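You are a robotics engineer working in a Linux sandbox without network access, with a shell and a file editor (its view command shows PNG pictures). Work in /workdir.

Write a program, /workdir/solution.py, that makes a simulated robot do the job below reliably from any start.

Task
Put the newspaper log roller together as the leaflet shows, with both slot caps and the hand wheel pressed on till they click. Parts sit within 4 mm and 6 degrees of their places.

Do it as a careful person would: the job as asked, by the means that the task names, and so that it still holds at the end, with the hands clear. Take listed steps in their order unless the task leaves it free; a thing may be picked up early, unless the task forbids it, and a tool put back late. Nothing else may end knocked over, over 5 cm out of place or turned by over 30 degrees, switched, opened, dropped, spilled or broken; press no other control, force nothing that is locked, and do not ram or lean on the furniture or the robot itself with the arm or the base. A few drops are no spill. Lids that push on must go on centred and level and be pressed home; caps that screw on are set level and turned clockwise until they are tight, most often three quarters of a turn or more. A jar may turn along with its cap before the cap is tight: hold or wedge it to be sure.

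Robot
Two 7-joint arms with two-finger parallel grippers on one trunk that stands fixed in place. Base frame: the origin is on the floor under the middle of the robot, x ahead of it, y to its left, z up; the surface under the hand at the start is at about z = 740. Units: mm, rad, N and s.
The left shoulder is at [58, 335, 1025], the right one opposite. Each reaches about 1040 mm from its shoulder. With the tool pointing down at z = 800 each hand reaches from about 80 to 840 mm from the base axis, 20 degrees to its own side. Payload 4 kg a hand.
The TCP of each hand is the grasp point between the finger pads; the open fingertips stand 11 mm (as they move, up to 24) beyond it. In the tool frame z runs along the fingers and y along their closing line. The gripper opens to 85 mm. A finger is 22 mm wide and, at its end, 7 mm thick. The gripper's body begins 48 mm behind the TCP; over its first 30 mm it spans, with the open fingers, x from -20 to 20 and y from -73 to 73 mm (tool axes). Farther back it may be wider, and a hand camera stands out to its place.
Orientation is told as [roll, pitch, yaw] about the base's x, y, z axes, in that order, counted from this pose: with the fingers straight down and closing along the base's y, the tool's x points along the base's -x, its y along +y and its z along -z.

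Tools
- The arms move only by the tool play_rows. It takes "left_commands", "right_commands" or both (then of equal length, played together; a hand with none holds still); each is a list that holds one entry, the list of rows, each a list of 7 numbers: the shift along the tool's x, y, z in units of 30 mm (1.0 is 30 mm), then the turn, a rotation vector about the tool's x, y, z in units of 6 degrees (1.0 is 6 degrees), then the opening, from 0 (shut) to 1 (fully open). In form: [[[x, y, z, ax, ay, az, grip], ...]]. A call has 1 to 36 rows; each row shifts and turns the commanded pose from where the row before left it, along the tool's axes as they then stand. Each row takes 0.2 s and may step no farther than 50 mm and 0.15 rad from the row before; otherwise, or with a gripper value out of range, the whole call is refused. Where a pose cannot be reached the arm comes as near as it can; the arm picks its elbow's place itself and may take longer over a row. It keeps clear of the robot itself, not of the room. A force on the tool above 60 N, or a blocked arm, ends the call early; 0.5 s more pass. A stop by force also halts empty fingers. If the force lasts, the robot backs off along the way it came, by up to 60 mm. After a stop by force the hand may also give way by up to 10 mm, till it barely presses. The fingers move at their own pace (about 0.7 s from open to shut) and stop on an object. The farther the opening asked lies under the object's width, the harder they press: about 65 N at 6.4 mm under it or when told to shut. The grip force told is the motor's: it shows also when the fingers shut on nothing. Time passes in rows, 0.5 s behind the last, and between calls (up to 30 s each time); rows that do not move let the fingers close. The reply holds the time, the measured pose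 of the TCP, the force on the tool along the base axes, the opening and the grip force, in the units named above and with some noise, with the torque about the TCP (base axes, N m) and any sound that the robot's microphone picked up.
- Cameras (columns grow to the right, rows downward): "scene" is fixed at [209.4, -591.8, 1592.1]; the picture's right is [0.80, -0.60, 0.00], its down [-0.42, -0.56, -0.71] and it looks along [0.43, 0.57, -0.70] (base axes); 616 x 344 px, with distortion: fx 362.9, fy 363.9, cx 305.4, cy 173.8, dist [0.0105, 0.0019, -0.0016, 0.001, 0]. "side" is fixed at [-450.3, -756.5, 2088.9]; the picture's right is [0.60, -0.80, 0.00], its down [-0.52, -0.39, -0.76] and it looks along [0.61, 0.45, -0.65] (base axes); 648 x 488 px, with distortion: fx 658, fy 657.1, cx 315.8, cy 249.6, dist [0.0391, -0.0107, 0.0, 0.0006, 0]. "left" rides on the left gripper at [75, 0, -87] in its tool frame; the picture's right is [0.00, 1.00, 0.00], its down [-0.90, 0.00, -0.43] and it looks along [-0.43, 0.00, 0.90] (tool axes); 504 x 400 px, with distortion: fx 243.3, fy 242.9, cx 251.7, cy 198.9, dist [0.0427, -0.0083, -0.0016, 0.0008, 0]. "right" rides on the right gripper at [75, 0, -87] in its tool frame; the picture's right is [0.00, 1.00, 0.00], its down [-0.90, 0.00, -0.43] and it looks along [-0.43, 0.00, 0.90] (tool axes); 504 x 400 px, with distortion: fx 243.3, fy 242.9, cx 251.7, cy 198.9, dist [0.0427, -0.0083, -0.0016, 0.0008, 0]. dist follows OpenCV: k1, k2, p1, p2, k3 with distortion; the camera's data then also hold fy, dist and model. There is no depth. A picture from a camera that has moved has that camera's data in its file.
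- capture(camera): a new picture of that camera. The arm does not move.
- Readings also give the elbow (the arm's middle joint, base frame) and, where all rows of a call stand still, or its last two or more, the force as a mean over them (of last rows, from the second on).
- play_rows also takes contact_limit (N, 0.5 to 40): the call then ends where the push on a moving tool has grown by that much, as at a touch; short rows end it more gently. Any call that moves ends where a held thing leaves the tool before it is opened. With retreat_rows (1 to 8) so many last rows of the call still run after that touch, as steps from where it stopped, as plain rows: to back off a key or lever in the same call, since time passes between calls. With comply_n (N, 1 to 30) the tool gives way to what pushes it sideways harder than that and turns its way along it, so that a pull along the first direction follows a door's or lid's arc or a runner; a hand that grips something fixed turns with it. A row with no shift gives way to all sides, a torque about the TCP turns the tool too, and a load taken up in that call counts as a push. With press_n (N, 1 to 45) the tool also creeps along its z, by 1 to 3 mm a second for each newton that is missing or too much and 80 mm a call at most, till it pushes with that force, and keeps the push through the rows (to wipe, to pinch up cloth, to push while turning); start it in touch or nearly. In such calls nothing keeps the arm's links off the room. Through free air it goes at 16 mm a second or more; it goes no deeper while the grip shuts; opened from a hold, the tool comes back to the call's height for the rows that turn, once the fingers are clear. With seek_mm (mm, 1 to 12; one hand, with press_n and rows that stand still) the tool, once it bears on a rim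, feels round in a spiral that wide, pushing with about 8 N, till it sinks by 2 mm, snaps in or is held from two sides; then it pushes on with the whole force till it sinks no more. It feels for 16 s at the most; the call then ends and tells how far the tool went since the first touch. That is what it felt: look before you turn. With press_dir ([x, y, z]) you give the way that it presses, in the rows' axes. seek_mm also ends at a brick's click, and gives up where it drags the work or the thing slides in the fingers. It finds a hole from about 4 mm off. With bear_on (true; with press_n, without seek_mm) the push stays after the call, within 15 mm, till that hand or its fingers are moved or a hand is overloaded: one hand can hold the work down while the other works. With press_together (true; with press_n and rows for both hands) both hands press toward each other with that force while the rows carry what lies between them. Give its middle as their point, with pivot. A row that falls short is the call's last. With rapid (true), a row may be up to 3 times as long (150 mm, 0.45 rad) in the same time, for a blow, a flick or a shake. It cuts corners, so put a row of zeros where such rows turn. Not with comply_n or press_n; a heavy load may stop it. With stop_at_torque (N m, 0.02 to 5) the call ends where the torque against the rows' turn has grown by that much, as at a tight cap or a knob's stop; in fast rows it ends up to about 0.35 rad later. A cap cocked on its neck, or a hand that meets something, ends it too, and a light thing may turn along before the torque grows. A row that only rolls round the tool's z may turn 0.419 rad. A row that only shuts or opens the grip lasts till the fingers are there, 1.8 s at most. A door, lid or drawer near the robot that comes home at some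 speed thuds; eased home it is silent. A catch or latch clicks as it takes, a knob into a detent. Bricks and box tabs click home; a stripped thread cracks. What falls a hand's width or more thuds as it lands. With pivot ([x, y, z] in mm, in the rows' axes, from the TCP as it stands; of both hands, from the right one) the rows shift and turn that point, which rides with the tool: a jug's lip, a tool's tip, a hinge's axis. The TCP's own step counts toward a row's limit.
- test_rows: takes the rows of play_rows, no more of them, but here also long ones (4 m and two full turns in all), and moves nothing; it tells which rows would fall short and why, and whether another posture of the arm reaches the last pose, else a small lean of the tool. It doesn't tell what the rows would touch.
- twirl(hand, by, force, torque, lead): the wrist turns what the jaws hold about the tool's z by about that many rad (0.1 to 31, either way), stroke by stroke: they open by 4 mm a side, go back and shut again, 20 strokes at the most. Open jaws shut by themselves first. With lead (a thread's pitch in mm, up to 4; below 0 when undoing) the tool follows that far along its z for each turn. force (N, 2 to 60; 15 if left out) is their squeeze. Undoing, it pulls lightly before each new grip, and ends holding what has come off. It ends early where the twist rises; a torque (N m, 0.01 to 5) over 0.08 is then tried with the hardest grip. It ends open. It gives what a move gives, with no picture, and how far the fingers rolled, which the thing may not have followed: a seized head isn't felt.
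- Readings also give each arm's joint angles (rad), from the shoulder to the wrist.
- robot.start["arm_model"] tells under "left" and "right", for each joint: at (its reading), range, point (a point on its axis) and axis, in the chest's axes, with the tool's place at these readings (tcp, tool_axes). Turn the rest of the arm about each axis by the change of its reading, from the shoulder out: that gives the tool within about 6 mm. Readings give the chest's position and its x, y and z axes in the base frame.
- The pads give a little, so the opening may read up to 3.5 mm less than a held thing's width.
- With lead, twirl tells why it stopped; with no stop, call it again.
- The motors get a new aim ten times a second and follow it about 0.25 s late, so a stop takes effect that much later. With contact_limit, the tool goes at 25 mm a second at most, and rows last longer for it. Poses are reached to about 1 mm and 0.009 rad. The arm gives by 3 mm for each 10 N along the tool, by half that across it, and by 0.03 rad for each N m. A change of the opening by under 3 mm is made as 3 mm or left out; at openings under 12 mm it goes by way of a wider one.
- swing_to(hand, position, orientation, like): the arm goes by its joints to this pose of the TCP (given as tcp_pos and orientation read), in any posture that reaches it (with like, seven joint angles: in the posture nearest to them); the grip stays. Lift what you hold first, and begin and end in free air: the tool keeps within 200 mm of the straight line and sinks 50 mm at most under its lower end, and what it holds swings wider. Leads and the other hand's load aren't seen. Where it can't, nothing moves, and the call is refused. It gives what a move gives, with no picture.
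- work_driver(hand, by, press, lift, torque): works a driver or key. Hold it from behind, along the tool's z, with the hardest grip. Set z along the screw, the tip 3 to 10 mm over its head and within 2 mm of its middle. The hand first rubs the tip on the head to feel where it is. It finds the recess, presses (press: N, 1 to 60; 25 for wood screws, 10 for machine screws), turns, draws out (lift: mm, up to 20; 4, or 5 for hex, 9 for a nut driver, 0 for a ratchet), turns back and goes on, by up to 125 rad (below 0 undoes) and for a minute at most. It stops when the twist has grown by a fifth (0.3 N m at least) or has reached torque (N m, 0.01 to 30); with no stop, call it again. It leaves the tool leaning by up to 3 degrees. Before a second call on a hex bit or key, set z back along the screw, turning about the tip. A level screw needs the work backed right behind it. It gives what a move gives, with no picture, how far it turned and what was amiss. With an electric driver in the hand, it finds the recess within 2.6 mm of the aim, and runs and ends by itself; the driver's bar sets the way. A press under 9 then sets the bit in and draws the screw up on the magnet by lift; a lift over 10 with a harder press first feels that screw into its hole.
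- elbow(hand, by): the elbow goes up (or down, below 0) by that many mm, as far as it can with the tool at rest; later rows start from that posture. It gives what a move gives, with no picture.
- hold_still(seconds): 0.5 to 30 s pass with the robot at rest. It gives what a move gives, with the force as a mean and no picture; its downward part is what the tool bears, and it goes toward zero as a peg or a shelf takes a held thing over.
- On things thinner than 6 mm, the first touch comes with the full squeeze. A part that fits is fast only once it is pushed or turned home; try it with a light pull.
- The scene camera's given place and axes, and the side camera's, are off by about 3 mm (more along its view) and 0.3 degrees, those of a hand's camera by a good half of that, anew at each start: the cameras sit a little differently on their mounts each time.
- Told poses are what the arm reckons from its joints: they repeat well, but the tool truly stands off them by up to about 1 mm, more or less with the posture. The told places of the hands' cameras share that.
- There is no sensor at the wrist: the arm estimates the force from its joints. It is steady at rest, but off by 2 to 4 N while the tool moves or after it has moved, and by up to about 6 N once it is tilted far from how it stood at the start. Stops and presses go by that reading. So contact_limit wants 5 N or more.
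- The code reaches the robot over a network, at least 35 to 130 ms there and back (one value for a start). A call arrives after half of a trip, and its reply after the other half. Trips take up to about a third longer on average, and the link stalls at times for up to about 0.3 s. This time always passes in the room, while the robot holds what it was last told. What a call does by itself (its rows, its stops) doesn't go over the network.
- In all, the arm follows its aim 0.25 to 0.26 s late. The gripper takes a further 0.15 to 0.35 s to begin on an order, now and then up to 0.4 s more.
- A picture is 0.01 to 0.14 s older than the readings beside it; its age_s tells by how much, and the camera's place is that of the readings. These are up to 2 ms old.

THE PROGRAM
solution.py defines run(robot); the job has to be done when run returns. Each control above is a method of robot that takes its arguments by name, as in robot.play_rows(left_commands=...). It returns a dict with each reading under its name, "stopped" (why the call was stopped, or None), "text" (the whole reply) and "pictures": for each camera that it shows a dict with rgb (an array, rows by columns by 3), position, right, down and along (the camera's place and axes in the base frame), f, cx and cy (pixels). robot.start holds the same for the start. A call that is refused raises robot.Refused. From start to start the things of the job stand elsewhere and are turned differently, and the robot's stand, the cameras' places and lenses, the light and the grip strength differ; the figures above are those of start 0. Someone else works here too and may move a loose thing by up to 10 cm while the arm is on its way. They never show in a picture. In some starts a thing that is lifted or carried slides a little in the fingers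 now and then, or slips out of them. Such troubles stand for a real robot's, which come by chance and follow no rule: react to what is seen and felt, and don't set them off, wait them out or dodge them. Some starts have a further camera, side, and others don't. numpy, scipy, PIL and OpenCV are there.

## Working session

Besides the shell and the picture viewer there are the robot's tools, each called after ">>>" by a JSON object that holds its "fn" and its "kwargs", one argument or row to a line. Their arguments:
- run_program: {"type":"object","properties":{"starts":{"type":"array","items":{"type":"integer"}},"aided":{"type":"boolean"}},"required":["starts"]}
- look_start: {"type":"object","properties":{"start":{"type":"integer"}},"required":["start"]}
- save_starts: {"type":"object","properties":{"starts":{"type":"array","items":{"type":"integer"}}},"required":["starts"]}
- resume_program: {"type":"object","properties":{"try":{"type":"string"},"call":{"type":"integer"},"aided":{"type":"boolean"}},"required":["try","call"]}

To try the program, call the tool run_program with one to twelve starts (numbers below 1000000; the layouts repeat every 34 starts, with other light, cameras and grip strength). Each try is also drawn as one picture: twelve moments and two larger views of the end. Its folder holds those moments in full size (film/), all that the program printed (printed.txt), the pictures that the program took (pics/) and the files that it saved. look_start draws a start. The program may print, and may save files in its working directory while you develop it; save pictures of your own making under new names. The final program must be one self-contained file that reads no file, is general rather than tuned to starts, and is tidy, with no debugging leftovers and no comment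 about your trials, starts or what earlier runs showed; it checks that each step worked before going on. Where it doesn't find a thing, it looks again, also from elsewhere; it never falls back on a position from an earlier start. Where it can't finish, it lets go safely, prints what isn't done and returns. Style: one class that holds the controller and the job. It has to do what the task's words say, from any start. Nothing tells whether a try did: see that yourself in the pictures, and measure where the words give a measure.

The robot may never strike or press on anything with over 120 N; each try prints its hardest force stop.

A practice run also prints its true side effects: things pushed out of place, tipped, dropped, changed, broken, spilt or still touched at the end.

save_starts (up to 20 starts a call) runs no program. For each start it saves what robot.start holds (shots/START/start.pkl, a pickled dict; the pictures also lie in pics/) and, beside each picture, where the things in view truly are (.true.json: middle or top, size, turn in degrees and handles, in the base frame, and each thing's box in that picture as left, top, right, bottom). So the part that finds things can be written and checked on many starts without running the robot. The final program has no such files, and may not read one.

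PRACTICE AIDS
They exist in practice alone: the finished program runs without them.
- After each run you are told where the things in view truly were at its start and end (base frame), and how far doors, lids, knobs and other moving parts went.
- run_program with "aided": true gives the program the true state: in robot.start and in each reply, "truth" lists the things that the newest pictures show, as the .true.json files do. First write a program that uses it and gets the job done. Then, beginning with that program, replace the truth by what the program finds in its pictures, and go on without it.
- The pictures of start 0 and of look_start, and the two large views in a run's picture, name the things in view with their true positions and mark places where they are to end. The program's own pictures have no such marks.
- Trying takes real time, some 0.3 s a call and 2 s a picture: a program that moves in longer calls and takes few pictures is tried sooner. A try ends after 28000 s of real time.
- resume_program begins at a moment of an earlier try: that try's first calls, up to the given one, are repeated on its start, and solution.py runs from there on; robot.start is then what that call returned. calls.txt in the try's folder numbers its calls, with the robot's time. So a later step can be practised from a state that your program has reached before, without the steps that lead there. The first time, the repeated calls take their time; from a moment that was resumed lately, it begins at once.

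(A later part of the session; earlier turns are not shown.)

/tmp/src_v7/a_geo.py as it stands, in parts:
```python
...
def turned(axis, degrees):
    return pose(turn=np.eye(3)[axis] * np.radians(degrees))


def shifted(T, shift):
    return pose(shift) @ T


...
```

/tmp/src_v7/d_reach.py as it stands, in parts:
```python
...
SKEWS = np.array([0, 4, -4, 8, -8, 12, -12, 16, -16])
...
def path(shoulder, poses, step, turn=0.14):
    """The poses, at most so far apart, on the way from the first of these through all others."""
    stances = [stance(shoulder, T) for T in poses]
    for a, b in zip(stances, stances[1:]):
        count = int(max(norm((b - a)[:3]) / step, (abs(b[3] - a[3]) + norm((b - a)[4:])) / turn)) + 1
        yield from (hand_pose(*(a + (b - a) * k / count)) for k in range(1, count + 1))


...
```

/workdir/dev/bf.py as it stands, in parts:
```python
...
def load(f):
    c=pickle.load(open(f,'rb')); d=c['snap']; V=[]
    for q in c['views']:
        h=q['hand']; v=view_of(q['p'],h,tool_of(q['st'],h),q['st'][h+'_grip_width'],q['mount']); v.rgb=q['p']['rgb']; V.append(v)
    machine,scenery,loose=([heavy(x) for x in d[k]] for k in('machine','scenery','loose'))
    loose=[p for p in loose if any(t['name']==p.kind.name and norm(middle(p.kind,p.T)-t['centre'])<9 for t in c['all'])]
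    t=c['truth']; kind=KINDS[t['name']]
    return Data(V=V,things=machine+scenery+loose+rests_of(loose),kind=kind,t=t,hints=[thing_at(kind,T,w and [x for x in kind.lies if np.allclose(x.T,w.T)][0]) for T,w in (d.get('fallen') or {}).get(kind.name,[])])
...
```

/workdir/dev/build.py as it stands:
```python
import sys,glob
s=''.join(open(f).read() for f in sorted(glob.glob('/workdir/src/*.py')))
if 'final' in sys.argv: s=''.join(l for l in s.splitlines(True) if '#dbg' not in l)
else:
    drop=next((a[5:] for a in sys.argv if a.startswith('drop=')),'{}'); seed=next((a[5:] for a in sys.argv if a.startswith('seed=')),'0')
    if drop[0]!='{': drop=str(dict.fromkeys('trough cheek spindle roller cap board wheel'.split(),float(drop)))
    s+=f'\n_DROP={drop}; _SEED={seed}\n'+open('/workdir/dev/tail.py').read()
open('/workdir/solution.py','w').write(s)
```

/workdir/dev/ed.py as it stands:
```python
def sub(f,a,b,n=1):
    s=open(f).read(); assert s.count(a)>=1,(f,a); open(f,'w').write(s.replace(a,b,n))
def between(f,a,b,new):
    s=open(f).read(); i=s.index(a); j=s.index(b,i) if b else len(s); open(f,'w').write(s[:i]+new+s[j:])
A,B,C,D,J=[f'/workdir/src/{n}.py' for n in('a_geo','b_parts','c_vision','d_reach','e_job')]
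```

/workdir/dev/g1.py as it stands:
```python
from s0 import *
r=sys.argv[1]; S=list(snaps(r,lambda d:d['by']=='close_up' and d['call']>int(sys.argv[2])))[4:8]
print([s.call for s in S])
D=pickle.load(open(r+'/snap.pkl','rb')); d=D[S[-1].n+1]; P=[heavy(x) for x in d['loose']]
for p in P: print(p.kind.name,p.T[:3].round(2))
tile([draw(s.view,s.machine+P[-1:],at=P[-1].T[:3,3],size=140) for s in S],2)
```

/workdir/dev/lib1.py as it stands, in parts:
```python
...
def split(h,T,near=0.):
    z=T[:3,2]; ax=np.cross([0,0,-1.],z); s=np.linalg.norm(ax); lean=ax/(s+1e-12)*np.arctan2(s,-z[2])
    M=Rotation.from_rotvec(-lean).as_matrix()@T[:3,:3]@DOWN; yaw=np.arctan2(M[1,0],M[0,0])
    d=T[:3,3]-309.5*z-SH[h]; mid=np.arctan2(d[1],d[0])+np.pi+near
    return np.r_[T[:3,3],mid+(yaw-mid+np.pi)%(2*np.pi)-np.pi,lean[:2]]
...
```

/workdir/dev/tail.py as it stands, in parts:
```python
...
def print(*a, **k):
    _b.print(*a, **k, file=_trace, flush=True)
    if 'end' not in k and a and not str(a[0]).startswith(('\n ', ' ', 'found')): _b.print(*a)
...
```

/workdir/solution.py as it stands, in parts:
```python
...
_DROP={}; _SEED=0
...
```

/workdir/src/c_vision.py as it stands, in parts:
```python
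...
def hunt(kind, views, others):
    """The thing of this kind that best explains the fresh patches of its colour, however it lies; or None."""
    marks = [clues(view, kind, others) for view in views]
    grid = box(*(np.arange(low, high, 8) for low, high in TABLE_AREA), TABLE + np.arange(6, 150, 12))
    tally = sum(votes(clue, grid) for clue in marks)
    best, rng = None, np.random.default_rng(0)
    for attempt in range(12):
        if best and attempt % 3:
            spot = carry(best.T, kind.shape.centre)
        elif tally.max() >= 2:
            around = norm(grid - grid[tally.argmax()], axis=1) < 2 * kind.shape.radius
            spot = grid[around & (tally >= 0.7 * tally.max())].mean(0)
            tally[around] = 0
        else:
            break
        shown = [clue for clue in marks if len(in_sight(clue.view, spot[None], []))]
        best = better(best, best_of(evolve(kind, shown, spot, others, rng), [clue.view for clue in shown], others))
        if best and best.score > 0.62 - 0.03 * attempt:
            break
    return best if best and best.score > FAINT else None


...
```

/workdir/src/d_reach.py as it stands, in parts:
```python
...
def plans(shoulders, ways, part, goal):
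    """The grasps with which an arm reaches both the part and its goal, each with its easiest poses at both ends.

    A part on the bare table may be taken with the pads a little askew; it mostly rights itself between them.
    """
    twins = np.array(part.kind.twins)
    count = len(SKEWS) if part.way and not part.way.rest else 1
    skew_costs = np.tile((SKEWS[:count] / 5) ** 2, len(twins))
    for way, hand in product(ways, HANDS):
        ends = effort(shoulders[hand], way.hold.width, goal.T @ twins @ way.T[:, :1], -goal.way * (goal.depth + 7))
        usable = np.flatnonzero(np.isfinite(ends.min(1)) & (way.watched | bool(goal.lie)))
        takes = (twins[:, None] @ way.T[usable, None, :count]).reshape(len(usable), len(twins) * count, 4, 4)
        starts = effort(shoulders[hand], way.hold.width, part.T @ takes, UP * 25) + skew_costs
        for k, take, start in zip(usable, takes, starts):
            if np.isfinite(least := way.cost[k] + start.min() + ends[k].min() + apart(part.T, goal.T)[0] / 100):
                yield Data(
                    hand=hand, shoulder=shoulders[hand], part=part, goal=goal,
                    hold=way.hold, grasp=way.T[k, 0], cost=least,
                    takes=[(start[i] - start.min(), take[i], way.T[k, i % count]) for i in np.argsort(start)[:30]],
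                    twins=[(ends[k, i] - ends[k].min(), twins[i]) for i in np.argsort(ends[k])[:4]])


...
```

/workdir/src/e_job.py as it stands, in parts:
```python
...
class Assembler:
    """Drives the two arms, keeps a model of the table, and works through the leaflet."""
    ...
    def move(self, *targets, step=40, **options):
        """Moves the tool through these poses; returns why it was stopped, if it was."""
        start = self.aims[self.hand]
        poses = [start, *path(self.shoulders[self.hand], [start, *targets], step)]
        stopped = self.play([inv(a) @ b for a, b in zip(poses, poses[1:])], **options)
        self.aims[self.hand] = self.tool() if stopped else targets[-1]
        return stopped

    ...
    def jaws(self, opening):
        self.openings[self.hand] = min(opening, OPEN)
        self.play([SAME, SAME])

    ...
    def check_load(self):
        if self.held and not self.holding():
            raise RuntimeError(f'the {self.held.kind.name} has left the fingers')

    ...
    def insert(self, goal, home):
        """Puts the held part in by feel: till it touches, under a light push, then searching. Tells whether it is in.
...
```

View /workdir/view/a.png

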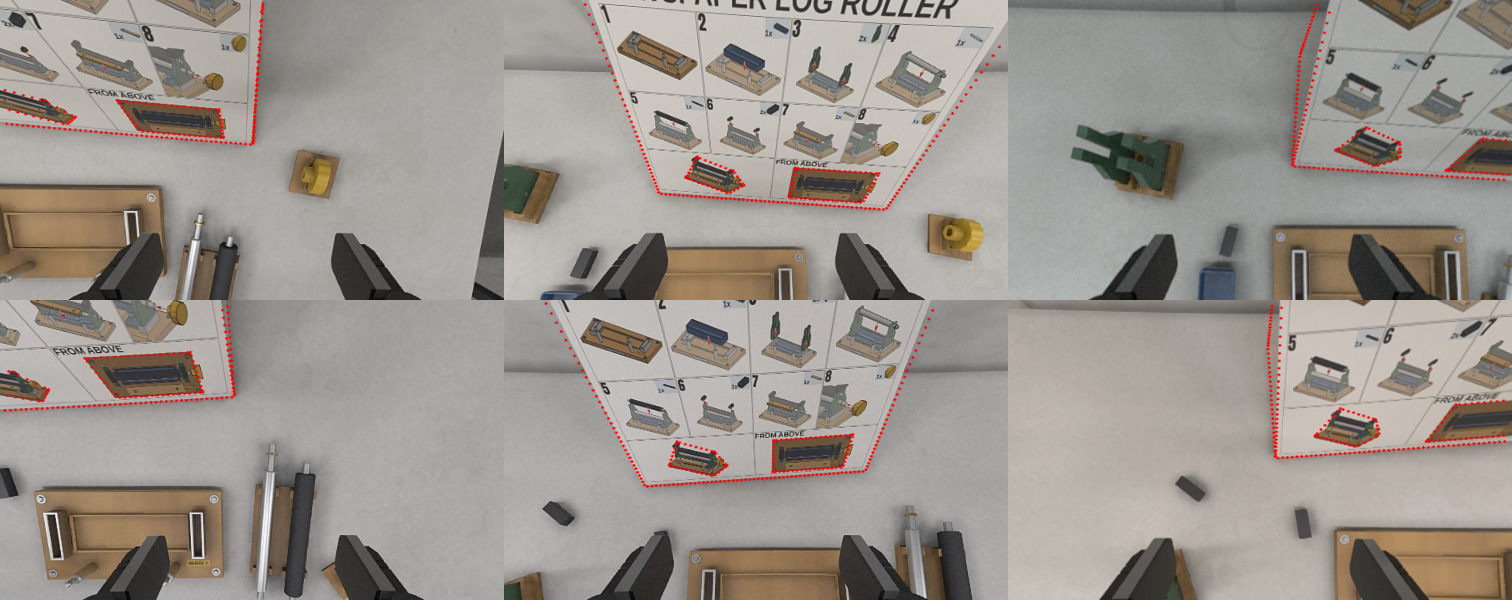

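```bash
cd /workdir && cat dev/tail.py | head -70; python3 - <<'E'
import pickle,collections
D=pickle.load(open('runs/029_start103/snap.pkl','rb')); print(len(D),[(d['call'],d['by'][:4]) for d in D[55:85]])
E
```

```text
# ---- development recorder (not part of the final program)
import pickle as _pickle, time as _time, builtins as _b
_trace = open('trace.txt', 'w')
def print(*a, **k):
    _b.print(*a, **k, file=_trace, flush=True)
    if 'end' not in k and a and not str(a[0]).startswith(('\n ', ' ', 'found')): _b.print(*a)
class _Recorder:
    def __init__(s, robot):
        s._r = robot; s.start = robot.start; s.Refused = robot.Refused; s.log = [('start', {}, robot.start)]
    def __getattr__(s, name):
        def call(**kw):
            r = getattr(s._r, name)(**kw); s.log.append((name, kw, r)); return r
        return call

_snaps = []
_look = Assembler.look
def _light(t):
    if t is None: return None
    d = dict(T=getattr(t, 'T', None))
    if t.kind.name != 'rest': d.update(kind=t.kind.name, way=None if getattr(t, 'way', None) is None else [w is t.way for w in t.kind.lies].index(True))
    else: d.update(rest=[k.name for k in (CHEEK, SPINDLE, ROLLER, WHEEL) if k.lies[0].rest is t.kind][0])
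    if hasattr(t, 'gripped'): d.update(gripped=t.gripped, in_hand=t.in_hand, hold=[g is t.hold for g in t.kind.grips].index(True))
    return d
def _hooked(self, *a, **k):
    import sys
    v = _look(self, *a, **k)
    _snaps.append(dict(call=len(self.robot.log) - 1, by=sys._getframe(1).f_code.co_name, hand=self.hand, mounts=dict(self.mounts), held=_light(self.held),
                       machine=[_light(t) for t in self.machine], scenery=[_light(t) for t in self.scenery], loose=[_light(t) for t in self.loose], fallen=dict(self.fallen)))
    return v
Assembler.look = _hooked
_travel = Assembler.travel
def _dropping(self, target):
    # practice only: lets a share of the loads fall on the way
    if not (self.held and _DROP) or getattr(self.held, 'tested', 0): return _travel(self, target)
    self.held.tested = 1
    if not hasattr(self, '_rng'): self._rng = np.random.default_rng(int(abs(self.robot.start['left_tcp_pos'][0] * 1000 + self.robot.start['right_tcp_pos'][1] * 10)) + _SEED); self._dropped = {}
    n = len(self.machine)
    if self._dropped.get(n) or self._rng.random() > _DROP.get(self.held.kind.name.split()[1], 0): return _travel(self, target)
    self._dropped[n] = 1; play = self.play; width = self.held.hold.width
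    def broken(changes, **k):
        at = int(self._rng.uniform(_DROP.get('late', 0), _DROP.get('early', 1)) * len(changes)); start = max(0, at - 8)
        if start: play(changes[:start])
        rows = [[*(T[:3, 3] / 30).tolist(), *(turn_of(T) / np.radians(6)).tolist(), (self.openings[self.hand] if i < at - 1 else width + 14) / OPEN] for i, T in list(enumerate(changes))[start:at + 5]]
        self.state = self.robot.play_rows(**{f'{self.hand}_commands': [rows]})
        print(' DROPPED', self.held.kind.name, at, len(changes), self.tool()[:3, 3].round()); return 'dropped'
    self.play = broken
    try: _travel(self, target)
    finally: del self.play
Assembler.travel = _dropping
if 'nopress' in _DROP:
    _press = Assembler.press
    Assembler.press = lambda self, *a: None if self.held else _press(self, *a)
_run = run
def run(robot):
    global _rec
    _rec = rec = _Recorder(robot); t0 = _time.process_time()
    try: _run(rec)
    finally:
        _pickle.dump(rec.log, open('log.pkl', 'wb')); _pickle.dump(_snaps, open('snap.pkl', 'wb')); print('cpu', round(_time.process_time() - t0, 1), 'calls', len(rec.log), 'pictures', sum(n == 'capture' for n, _, _ in rec.log))
184 [(202, 'meas'), (215, 'pick'), (217, 'pick'), (222, 'meas'), (224, 'meas'), (233, 'pick'), (235, 'pick'), (240, 'meas'), (242, 'meas'), (244, 'meas'), (246, 'meas'), (256, 'surv'), (258, 'surv'), (260, 'surv'), (262, 'surv'), (264, 'surv'), (267, 'surv'), (269, 'surv'), (271, 'surv'), (273, 'surv'), (275, 'surv'), (277, 'clos'), (279, 'clos'), (281, 'clos'), (283, 'clos'), (291, 'surv'), (293, 'surv'), (295, 'surv'), (297, 'surv'), (299, 'surv')]
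```

```bash
cd /workdir && sed -i 's/\[4:8\]/[:4]/' dev/g1.py && python3 dev/g1.py runs/029_start103 250
```

```text
[277, 279, 281, 283]
hand wheel [[   0.9    0.5    0.   656.1]
 [  -0.5    0.9   -0.  -386.8]
 [  -0.    -0.     1.   772. ]]
feed board [[  0.8  -0.2   0.6 593.1]
 [  0.2   1.    0.1   1.4]
 [ -0.6   0.    0.8 804.8]]
```

View /workdir/view/a.png

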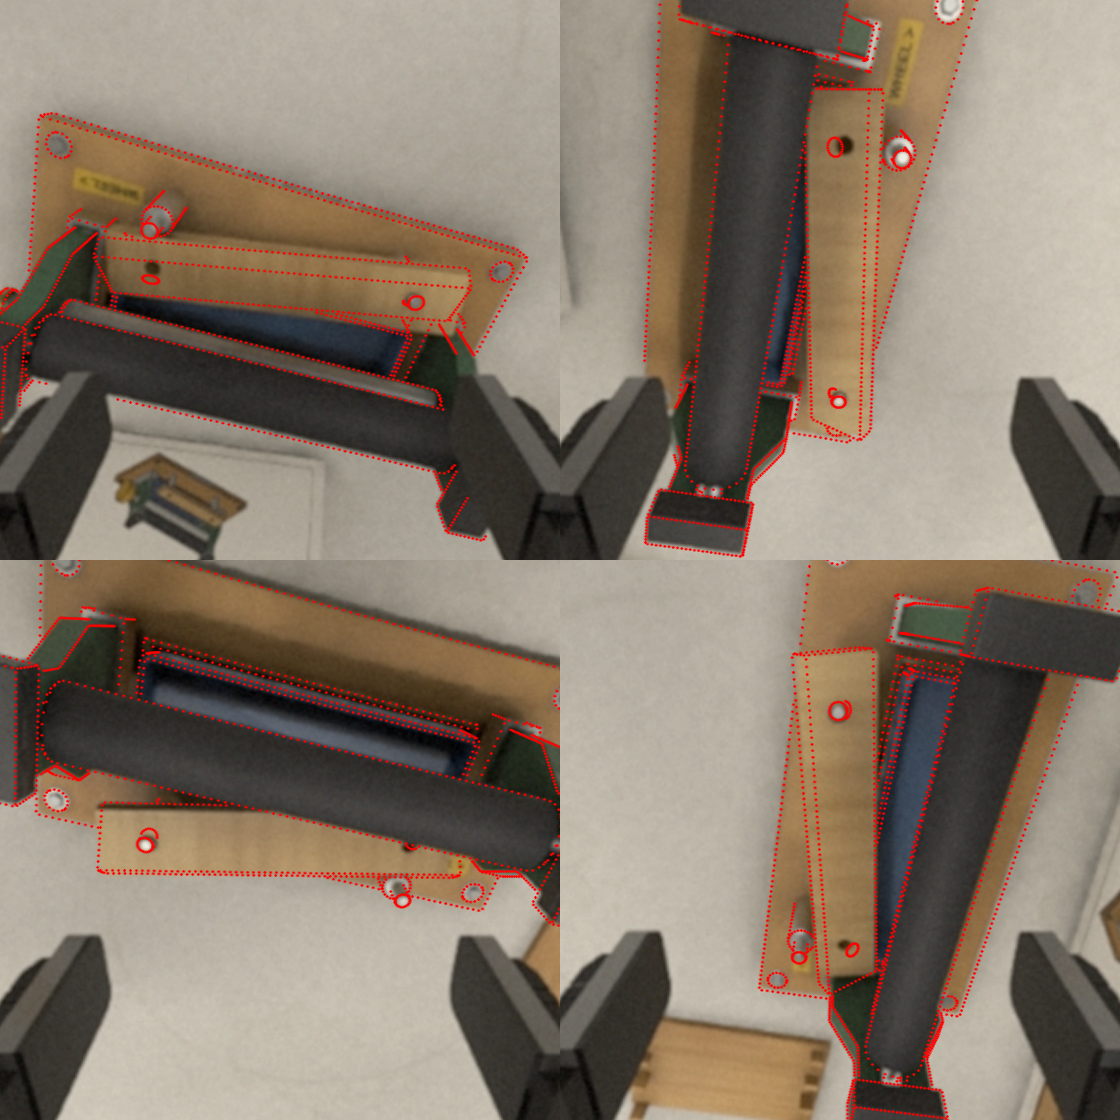

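```bash
cd /workdir/dev && python3 - <<'E'
from ed import *
sub(D,'''    A part on the bare table may be taken with the pads a little askew; it mostly rights itself between them.''','''    A part that is not in a holder may be taken with the pads a little askew; it mostly rights itself between them.''')
sub(D,"count = len(SKEWS) if part.way and not part.way.rest else 1","count = 1 if part.way and part.way.rest else len(SKEWS)")
E
cd .. && python3 dev/p2.py 029_start103
```

```text
029_start103 284 feed board [-47.   1.  65.] [-0.2  1.   0. ] None NO WAY 20.8
029_start103 311 feed board [-48.   1.  63.] [-0.2  1.   0.1] None NO WAY 28.8
029_start103 339 feed board [-47.   1.  65.] [-0.2  1.   0.1] None right cost 6.6 open 62 stop False 11.7
029_start103 369 feed board [-47.   1.  65.] [-0.2  1.   0.1] None right cost 6.6 open 62 stop False 11.8
029_start103 398 feed board [-47.   2.  64.] [-0.2  1.   0.1] None right cost 6.6 open 62 stop False 12.2
029_start103 426 feed board [-47.   1.  65.] [-0.2  1.   0.1] None right cost 6.6 open 62 stop False 13.4
029_start103 453 feed board [-47.   1.  64.] [-0.2  1.   0.1] None right cost 6.6 open 62 stop False 13.8
029_start103 479 feed board [-47.   2.  64.] [-0.2  1.   0.1] None right cost 6.6 open 62 stop False 13.3
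029_start103 506 feed board [-47.   1.  64.] [-0.2  1.   0.1] None right cost 6.6 open 62 stop False 13.1
029_start103 534 feed board [-47.   1.  64.] [-0.2  1.   0.1] None right cost 6.6 open 62 stop False 14.2
```

```bash
cd /workdir && python3 - <<'E'
import sys; sys.path.insert(0,'dev')
from ed import *
sub('dev/tail.py',"if 'nopress' in _DROP:",'''_insert = Assembler.insert
def _hovering(self, goal, home):
    # practice only: lets a share of the loads fall just before they go in
    if not hasattr(self, '_rng2'): self._rng2 = np.random.default_rng(int(abs(self.robot.start['left_tcp_pos'][0] * 1000)) + _SEED); self._hover = {}
    n, rng = len(self.machine), self._rng2
    if not goal.lie and not self._hover.get(n) and rng.random() < _DROP.get('h' + goal.kind.name.split()[1], 0):
        self.move(shifted(self.aims[self.hand], np.r_[rng.normal(0, 2.5, 2), rng.uniform(0, 20)]) @ turned(2, rng.normal(0, 2)), step=10)
        self.jaws(self.held.hold.width + 8); print(' DROPPED', goal.kind.name, 'hover'); self._hover[n] = 1; self.check_load()
    if not goal.lie: self._hover[n] = 1
    return _insert(self, goal, home)
Assembler.insert = _hovering
if 'nopress' in _DROP:''')
sub(C,"best.score > 0.62 - 0.03 * attempt","best.score > 0.75 - 0.04 * attempt")
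E
python3 dev/build.py drop="{'hboard':1,'hcap':.5,'hwheel':.5}"
```

```text
(no output)
```

>>> {"fn": "run_program", "kwargs": {
  "starts": [110,111,112,113,114,115],
  "aided": true
}}

```text
start 110: the program did not end by itself; ended at 1093 s after 544 calls; force stops 0; side effects: none; picture: runs/030_start110/film.png
truly, at the start (base frame, mm): side cheek middle [646.0, 525.0, 808.0], turned -86.0 degrees; side cheek middle [649.0, 473.0, 808.0], turned -86.0 degrees; water trough middle [458.0, 280.0, 754.0], turned -150.0 degrees; feed board middle [631.0, 389.0, 746.0], turned 0.0 degrees; winding spindle middle [656.0, -104.0, 759.0], turned -82.0 degrees; pressure roller middle [651.0, -162.0, 764.0], turned -82.0 degrees; slot cap middle [771.0, 318.0, 748.0], turned 19.0 degrees; slot cap middle [532.0, 530.0, 748.0], turned 81.0 degrees; hand wheel middle [551.0, -282.0, 772.0], turned -9.0 degrees; cheek holder middle [647.0, 499.0, 753.0], turned -86.0 degrees; shaft rest middle [647.0, -134.0, 752.0], turned -82.0 degrees; wheel rest middle [550.0, -289.0, 749.0], turned -99.0 degrees
truly, at the end (base frame, mm): side cheek middle [640.0, 214.0, 818.0], turned -90.0 degrees; side cheek middle [639.0, -11.0, 837.0], turned -90.0 degrees; water trough middle [640.0, 100.0, 772.0], turned 90.0 degrees; feed board middle [580.0, 100.0, 809.0], turned -90.0 degrees; winding spindle middle [639.0, 90.0, 831.0], turned -177.0 degrees; pressure roller middle [639.0, 104.0, 856.0], turned 1.0 degrees; slot cap middle [639.0, -4.0, 895.0], turned 90.0 degrees; slot cap middle [640.0, 216.0, 876.0], turned 90.0 degrees; hand wheel middle [645.0, -41.0, 784.0], turned -167.0 degrees; shaft rest middle [646.0, -135.0, 752.0],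 turned -82.0 degrees; leaflet middle [964.0, 68.0, 873.0], turned -90.0 degrees; cheek holder middle [647.0, 499.0, 753.0], turned -86.0 degrees
the water trough is no longer where it was; looking again
the feed board has left the fingers; looking again
the hand wheel has left the fingers; looking again
the hand wheel has turned too far in the fingers; looking again
the hand wheel does not sit right; looking again
the hand wheel does not sit right; looking again

start 111: the program did not end by itself; ended at 871 s after 429 calls; force stops 0; side effects: none; picture: runs/030_start111/film.png
truly, at the start (base frame, mm): side cheek middle [691.0, 362.0, 808.0], turned -84.0 degrees; side cheek middle [696.0, 310.0, 808.0], turned -84.0 degrees; water trough middle [454.0, -69.0, 754.0], turned 70.0 degrees; feed board middle [355.0, 114.0, 746.0], turned 94.0 degrees; winding spindle middle [546.0, -327.0, 759.0], turned -96.0 degrees; pressure roller middle [528.0, -381.0, 764.0], turned -96.0 degrees; slot cap middle [465.0, 347.0, 748.0], turned 14.0 degrees; slot cap middle [697.0, 241.0, 748.0], turned -19.0 degrees; hand wheel middle [735.0, -419.0, 772.0], turned -4.0 degrees; shaft rest middle [531.0, -353.0, 752.0], turned -96.0 degrees; cheek holder middle [694.0, 336.0, 753.0], turned -84.0 degrees
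truly, at the end (base frame, mm): side cheek middle [640.0, 12.0, 818.0], turned -90.0 degrees; side cheek middle [640.0, -212.0, 818.0], turned -90.0 degrees; water trough middle [640.0, -100.0, 772.0], turned 90.0 degrees; feed board middle [597.0, -99.0, 776.0], turned 90.0 degrees; winding spindle middle [640.0, -114.0, 820.0], turned -180.0 degrees; pressure roller middle [640.0, -99.0, 846.0], turned 0.0 degrees; slot cap middle [640.0, -212.0, 876.0], turned -90.0 degrees; slot cap middle [640.0, 12.0, 876.0], turned -90.0 degrees; hand wheel middle [735.0, -419.0, 772.0], turned -4.0 degrees; shaft rest middle [531.0, -353.0, 752.0], turned -96.0 degrees
the slot cap has left the fingers; looking again
the feed board has left the fingers; looking again
the feed board is not to be seen; looking again

start 112: the program ran to its end; ended at 3010 s after 1399 calls; force stops 0; side effects: none; picture: runs/030_start112/film.png
truly, at the start (base frame, mm): side cheek middle [734.0, 444.0, 808.0], turned -76.0 degrees; side cheek middle [746.0, 393.0, 808.0], turned -76.0 degrees; water trough middle [499.0, 171.0, 754.0], turned -169.0 degrees; feed board middle [508.0, 431.0, 746.0], turned 11.0 degrees; winding spindle middle [709.0, -217.0, 759.0], turned -96.0 degrees; pressure roller middle [690.0, -272.0, 764.0], turned -96.0 degrees; slot cap middle [518.0, -82.0, 748.0], turned -113.0 degrees; slot cap middle [504.0, 264.0, 748.0], turned 90.0 degrees; hand wheel middle [737.0, -397.0, 772.0], turned 30.0 degrees; shaft rest middle [693.0, -244.0, 752.0], turned -96.0 degrees; wheel rest middle [741.0, -403.0, 749.0], turned -60.0 degrees
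truly, at the end (base frame, mm): side cheek middle [690.0, 112.0, 818.0], turned -90.0 degrees; side cheek middle [690.0, -112.0, 818.0], turned -90.0 degrees; water trough middle [690.0, 0.0, 772.0], turned -90.0 degrees; feed board middle [650.0, 0.0, 776.0], turned -90.0 degrees; winding spindle middle [690.0, -14.0, 820.0], turned -180.0 degrees; pressure roller middle [690.0, 1.0, 846.0], turned 0.0 degrees; slot cap middle [690.0, -112.0, 876.0], turned -90.0 degrees; slot cap middle [690.0, 112.0, 876.0], turned 90.0 degrees; hand wheel middle [737.0, -397.0, 772.0], turned 30.0 degrees
the slot cap has left the fingers; looking again
the slot cap does not sit right; looking again
the feed board has left the fingers; looking again
the feed board is not to be seen; looking again
the feed board is not to be seen; looking again
there is no way to take the feed board up; looking again
the feed board is not to be seen; looking again
the feed board is not to be seen; looking again
the feed board is not to be seen; looking again
there is no way to take the feed board up; looking again
there is no way to take the feed board up; looking again
the feed board is not to be seen; looking again
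the feed board is not to be seen; looking again
the feed board is not to be seen; looking again
Stopped: the feed board could not be fitted. Not done: fitting the feed board, fitting the hand wheel.
cpu 361.8 calls 1400 pictures 531

start 113: the program ran to its end; ended at 2431 s after 1156 calls; force stops 0; side effects: none; picture: runs/030_start113/film.png
truly, at the start (base frame, mm): side cheek middle [723.0, 485.0, 808.0], turned -68.0 degrees; side cheek middle [742.0, 437.0, 808.0], turned -68.0 degrees; water trough middle [598.0, 263.0, 754.0], turned 14.0 degrees; feed board middle [656.0, 348.0, 746.0], turned -2.0 degrees; winding spindle middle [597.0, -147.0, 759.0], turned -95.0 degrees; pressure roller middle [579.0, -201.0, 764.0], turned -95.0 degrees; slot cap middle [435.0, 52.0, 748.0], turned 176.0 degrees; slot cap middle [621.0, 469.0, 748.0], turned -44.0 degrees; hand wheel middle [694.0, -287.0, 772.0], turned 23.0 degrees; shaft rest middle [582.0, -173.0, 752.0], turned -95.0 degrees; cheek holder middle [733.0, 461.0, 753.0], turned -68.0 degrees; wheel rest middle [696.0, -294.0, 749.0], turned -67.0 degrees
truly, at the end (base frame, mm): side cheek middle [640.0, 162.0, 818.0], turned -90.0 degrees; side cheek middle [640.0, -62.0, 818.0], turned -90.0 degrees; water trough middle [641.0, 50.0, 772.0], turned -90.0 degrees; feed board middle [596.0, 52.0, 776.0], turned -90.0 degrees; winding spindle middle [640.0, 36.0, 820.0], turned -180.0 degrees; pressure roller middle [640.0, 50.0, 847.0], turned 0.0 degrees; slot cap middle [640.0, -62.0, 876.0], turned 90.0 degrees; slot cap middle [640.0, 162.0, 876.0], turned -90.0 degrees; hand wheel middle [694.0, -287.0, 772.0], turned 23.0 degrees
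the slot cap has left the fingers; looking again
the feed board is no longer where it was; looking again
the feed board has left the fingers; looking again
the feed board is no longer where it was; looking again
the feed board is no longer where it was; looking again
the feed board is no longer where it was; looking again
the feed board is no longer where it was; looking again
the feed board is no longer where it was; looking again
the feed board is no longer where it was; looking again
the feed board is no longer where it was; looking again
the feed board is no longer where it was; looking again
the feed board is no longer where it was; looking again
the feed board is no longer where it was; looking again
Stopped: the feed board could not be fitted. Not done: fitting the feed board, fitting the hand wheel.
cpu 370.8 calls 1157 pictures 441

start 114: the program ran to its end; ended at 2694 s after 1327 calls; force stops 0; side effects: none; picture: runs/030_start114/film.png
truly, at the start (base frame, mm): side cheek middle [735.0, 427.0, 808.0], turned -108.0 degrees; side cheek middle [719.0, 378.0, 808.0], turned -108.0 degrees; water trough middle [759.0, 104.0, 754.0], turned -94.0 degrees; feed board middle [581.0, 429.0, 746.0], turned -112.0 degrees; winding spindle middle [589.0, -219.0, 759.0], turned -84.0 degrees; pressure roller middle [582.0, -276.0, 764.0], turned -84.0 degrees; slot cap middle [665.0, 256.0, 748.0], turned -160.0 degrees; slot cap middle [434.0, 351.0, 748.0], turned 153.0 degrees; hand wheel middle [674.0, -387.0, 772.0], turned 28.0 degrees; shaft rest middle [579.0, -249.0, 752.0], turned -84.0 degrees; cheek holder middle [727.0, 402.0, 753.0], turned -108.0 degrees
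truly, at the end (base frame, mm): side cheek middle [640.0, 112.0, 818.0], turned -90.0 degrees; side cheek middle [640.0, -112.0, 818.0], turned -90.0 degrees; water trough middle [640.0, 0.0, 772.0], turned -90.0 degrees; feed board middle [599.0, 0.0, 776.0], turned 92.0 degrees; winding spindle middle [640.0, -14.0, 820.0], turned 180.0 degrees; pressure roller middle [640.0, 0.0, 846.0], turned 0.0 degrees; slot cap middle [640.0, -112.0, 876.0], turned 90.0 degrees; slot cap middle [640.0, 112.0, 876.0], turned -90.0 degrees; hand wheel middle [674.0, -387.0, 772.0], turned 28.0 degrees
the slot cap has left the fingers; looking again
the slot cap has left the fingers; looking again
the feed board has left the fingers; looking again
the feed board is not to be seen; looking again
the feed board is not to be seen; looking again
the feed board is not to be seen; looking again
the feed board is not to be seen; looking again
the feed board is not to be seen; looking again
the feed board is not to be seen; looking again
the feed board is not to be seen; looking again
the feed board is not to be seen; looking again
the feed board is not to be seen; looking again
the feed board is not to be seen; looking again
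the feed board is not to be seen; looking again
Stopped: the feed board could not be fitted. Not done: fitting the feed board, fitting the hand wheel.
cpu 335.1 calls 1328 pictures 500

start 115: the program did not end by itself; ended at 528 s after 283 calls; force stops 0; side effects: none; picture: runs/030_start115/film.png
truly, at the start (base frame, mm): side cheek middle [703.0, 381.0, 808.0], turned -82.0 degrees; side cheek middle [710.0, 329.0, 808.0], turned -82.0 degrees; water trough middle [686.0, 191.0, 754.0], turned -14.0 degrees; feed board middle [810.0, 360.0, 746.0], turned -81.0 degrees; winding spindle middle [647.0, -260.0, 759.0], turned -104.0 degrees; pressure roller middle [621.0, -312.0, 764.0], turned -104.0 degrees; slot cap middle [541.0, 63.0, 748.0], turned 36.0 degrees; slot cap middle [548.0, 349.0, 748.0], turned 112.0 degrees; hand wheel middle [629.0, -445.0, 772.0], turned 1.0 degrees; shaft rest middle [628.0, -284.0, 752.0], turned -104.0 degrees; cheek holder middle [706.0, 355.0, 753.0], turned -82.0 degrees; wheel rest middle [629.0, -452.0, 749.0], turned -89.0 degrees
truly, at the end (base frame, mm): side cheek middle [690.0, 62.0, 818.0], turned -90.0 degrees; side cheek middle [690.0, -162.0, 818.0], turned -90.0 degrees; water trough middle [689.0, -49.0, 772.0], turned -90.0 degrees; feed board middle [603.0, -44.0, 804.0], turned -113.0 degrees; winding spindle middle [690.0, -63.0, 820.0], turned -180.0 degrees; pressure roller middle [690.0, -51.0, 846.0], turned 0.0 degrees; slot cap middle [690.0, -162.0, 876.0], turned -90.0 degrees; slot cap middle [690.0, 62.0, 876.0], turned 90.0 degrees; hand wheel middle [629.0, -445.0, 772.0], turned 1.0 degrees; leaflet middle [937.0, -36.0, 873.0], turned -102.0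 degrees; cheek holder middle [706.0, 355.0, 753.0], turned -82.0 degrees; wheel rest middle [629.0, -452.0, 749.0], turned -89.0 degrees; shaft rest middle [628.0, -284.0, 752.0], turned -104.0 degrees
the feed board has left the fingers; looking again
the right hand did not arrive (None); looking again
the feed board has left the fingers; looking again
```

```bash
cd /workdir; free -m; nproc; cat /sys/fs/cgroup/memory.max /sys/fs/cgroup/memory.peak /sys/fs/cgroup/memory.events 2>/dev/null; for s in 110 111 115; do echo == $s; ls -la runs/030_start$s | grep -v '^d'; tail -3 runs/030_start$s/printed.txt | cut -c1-200; tail -4 runs/030_start$s/trace.txt | cut -c1-250; tail -3 runs/030_start$s/calls.txt | cut -c1-200; done; ls -la runs/030_start11[234]/log.pkl
```

```text
               total        used        free      shared  buff/cache   available
Mem:            3984         292        3757          13         116        3691
Swap:              0           0           0
2
== 110
total 1528
-rw-r--r--   1 agent agent   11529 Jan  1  1970 calls.txt
-rw-r--r--   1 agent agent 1423023 Jan  1  1970 film.png
-rw-r--r--   1 agent agent     322 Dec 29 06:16 printed.txt
-rw-r--r--   1 agent agent   87135 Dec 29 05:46 solution.py
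-rw-r--r--   1 agent agent    7815 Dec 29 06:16 trace.txt
the hand wheel has turned too far in the fingers; looking again
the hand wheel does not sit right; looking again
the hand wheel does not sit right; looking again
   eased [-0.8 13.8 -1.7] [1.0, -2.3, -4.0]
   pressed 14.3 [-0.9, -1.0, 0.6] None 
the hand wheel does not sit right; looking again
 TROUBLE 1044.4 None None 85.1 518
542 1089.6 s capture
543 1093.2 s play_rows
544 1093.3 s capture
== 111
total 1500
-rw-r--r--   1 agent agent    8999 Jan  1  1970 calls.txt
-rw-r--r--   1 agent agent 1393097 Jan  1  1970 film.png
-rw-r--r--   1 agent agent     148 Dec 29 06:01 printed.txt
-rw-r--r--   1 agent agent   87135 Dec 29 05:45 solution.py
-rw-r--r--   1 agent agent    5756 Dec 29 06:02 trace.txt
the slot cap has left the fingers; looking again
the feed board has left the fingers; looking again
the feed board is not to be seen; looking again
the feed board is not to be seen; looking again
 TROUBLE 738.2 None None 84.7 367
found [('wheel', [736.0, -419.0, 772.0], 0, 0.87)]
found [('wheel', [736.0, -419.0, 772.0], 0, 0.93)]
427 864.1 s play_rows
428 864.2 s capture
429 871.0 s play_rows
== 115
total 1484
-rw-r--r--   1 agent agent    5904 Jan  1  1970 calls.txt
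-rw-r--r--   1 agent agent 1389378 Jan  1  1970 film.png
-rw-r--r--   1 agent agent     154 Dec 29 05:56 printed.txt
-rw-r--r--   1 agent agent   87135 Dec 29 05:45 solution.py
-rw-r--r--   1 agent agent    5175 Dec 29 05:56 trace.txt
the feed board has left the fingers; looking again
the right hand did not arrive (None); looking again
the feed board has left the fingers; looking again
   seen 0.72 0.77 [2.6 0.8]   seen 0.72 0.95 [1.2 0.5]the right hand did not arrive (None); looking again
 TROUBLE 477.0 None None 36.9 257
the feed board has left the fingers; looking again
 TROUBLE 478.6 stopped in row 5 (right hand): the arm was blocked; the commanded pose is now the measured one None 24.4 258
281 523.9 s capture
282 527.5 s play_rows
283 527.6 s capture
-rw-r--r-- 1 agent agent 328793767 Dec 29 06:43 runs/030_start112/log.pkl
-rw-r--r-- 1 agent agent 273535261 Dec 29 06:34 runs/030_start113/log.pkl
-rw-r--r-- 1 agent agent 309689589 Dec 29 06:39 runs/030_start114/log.pkl
```

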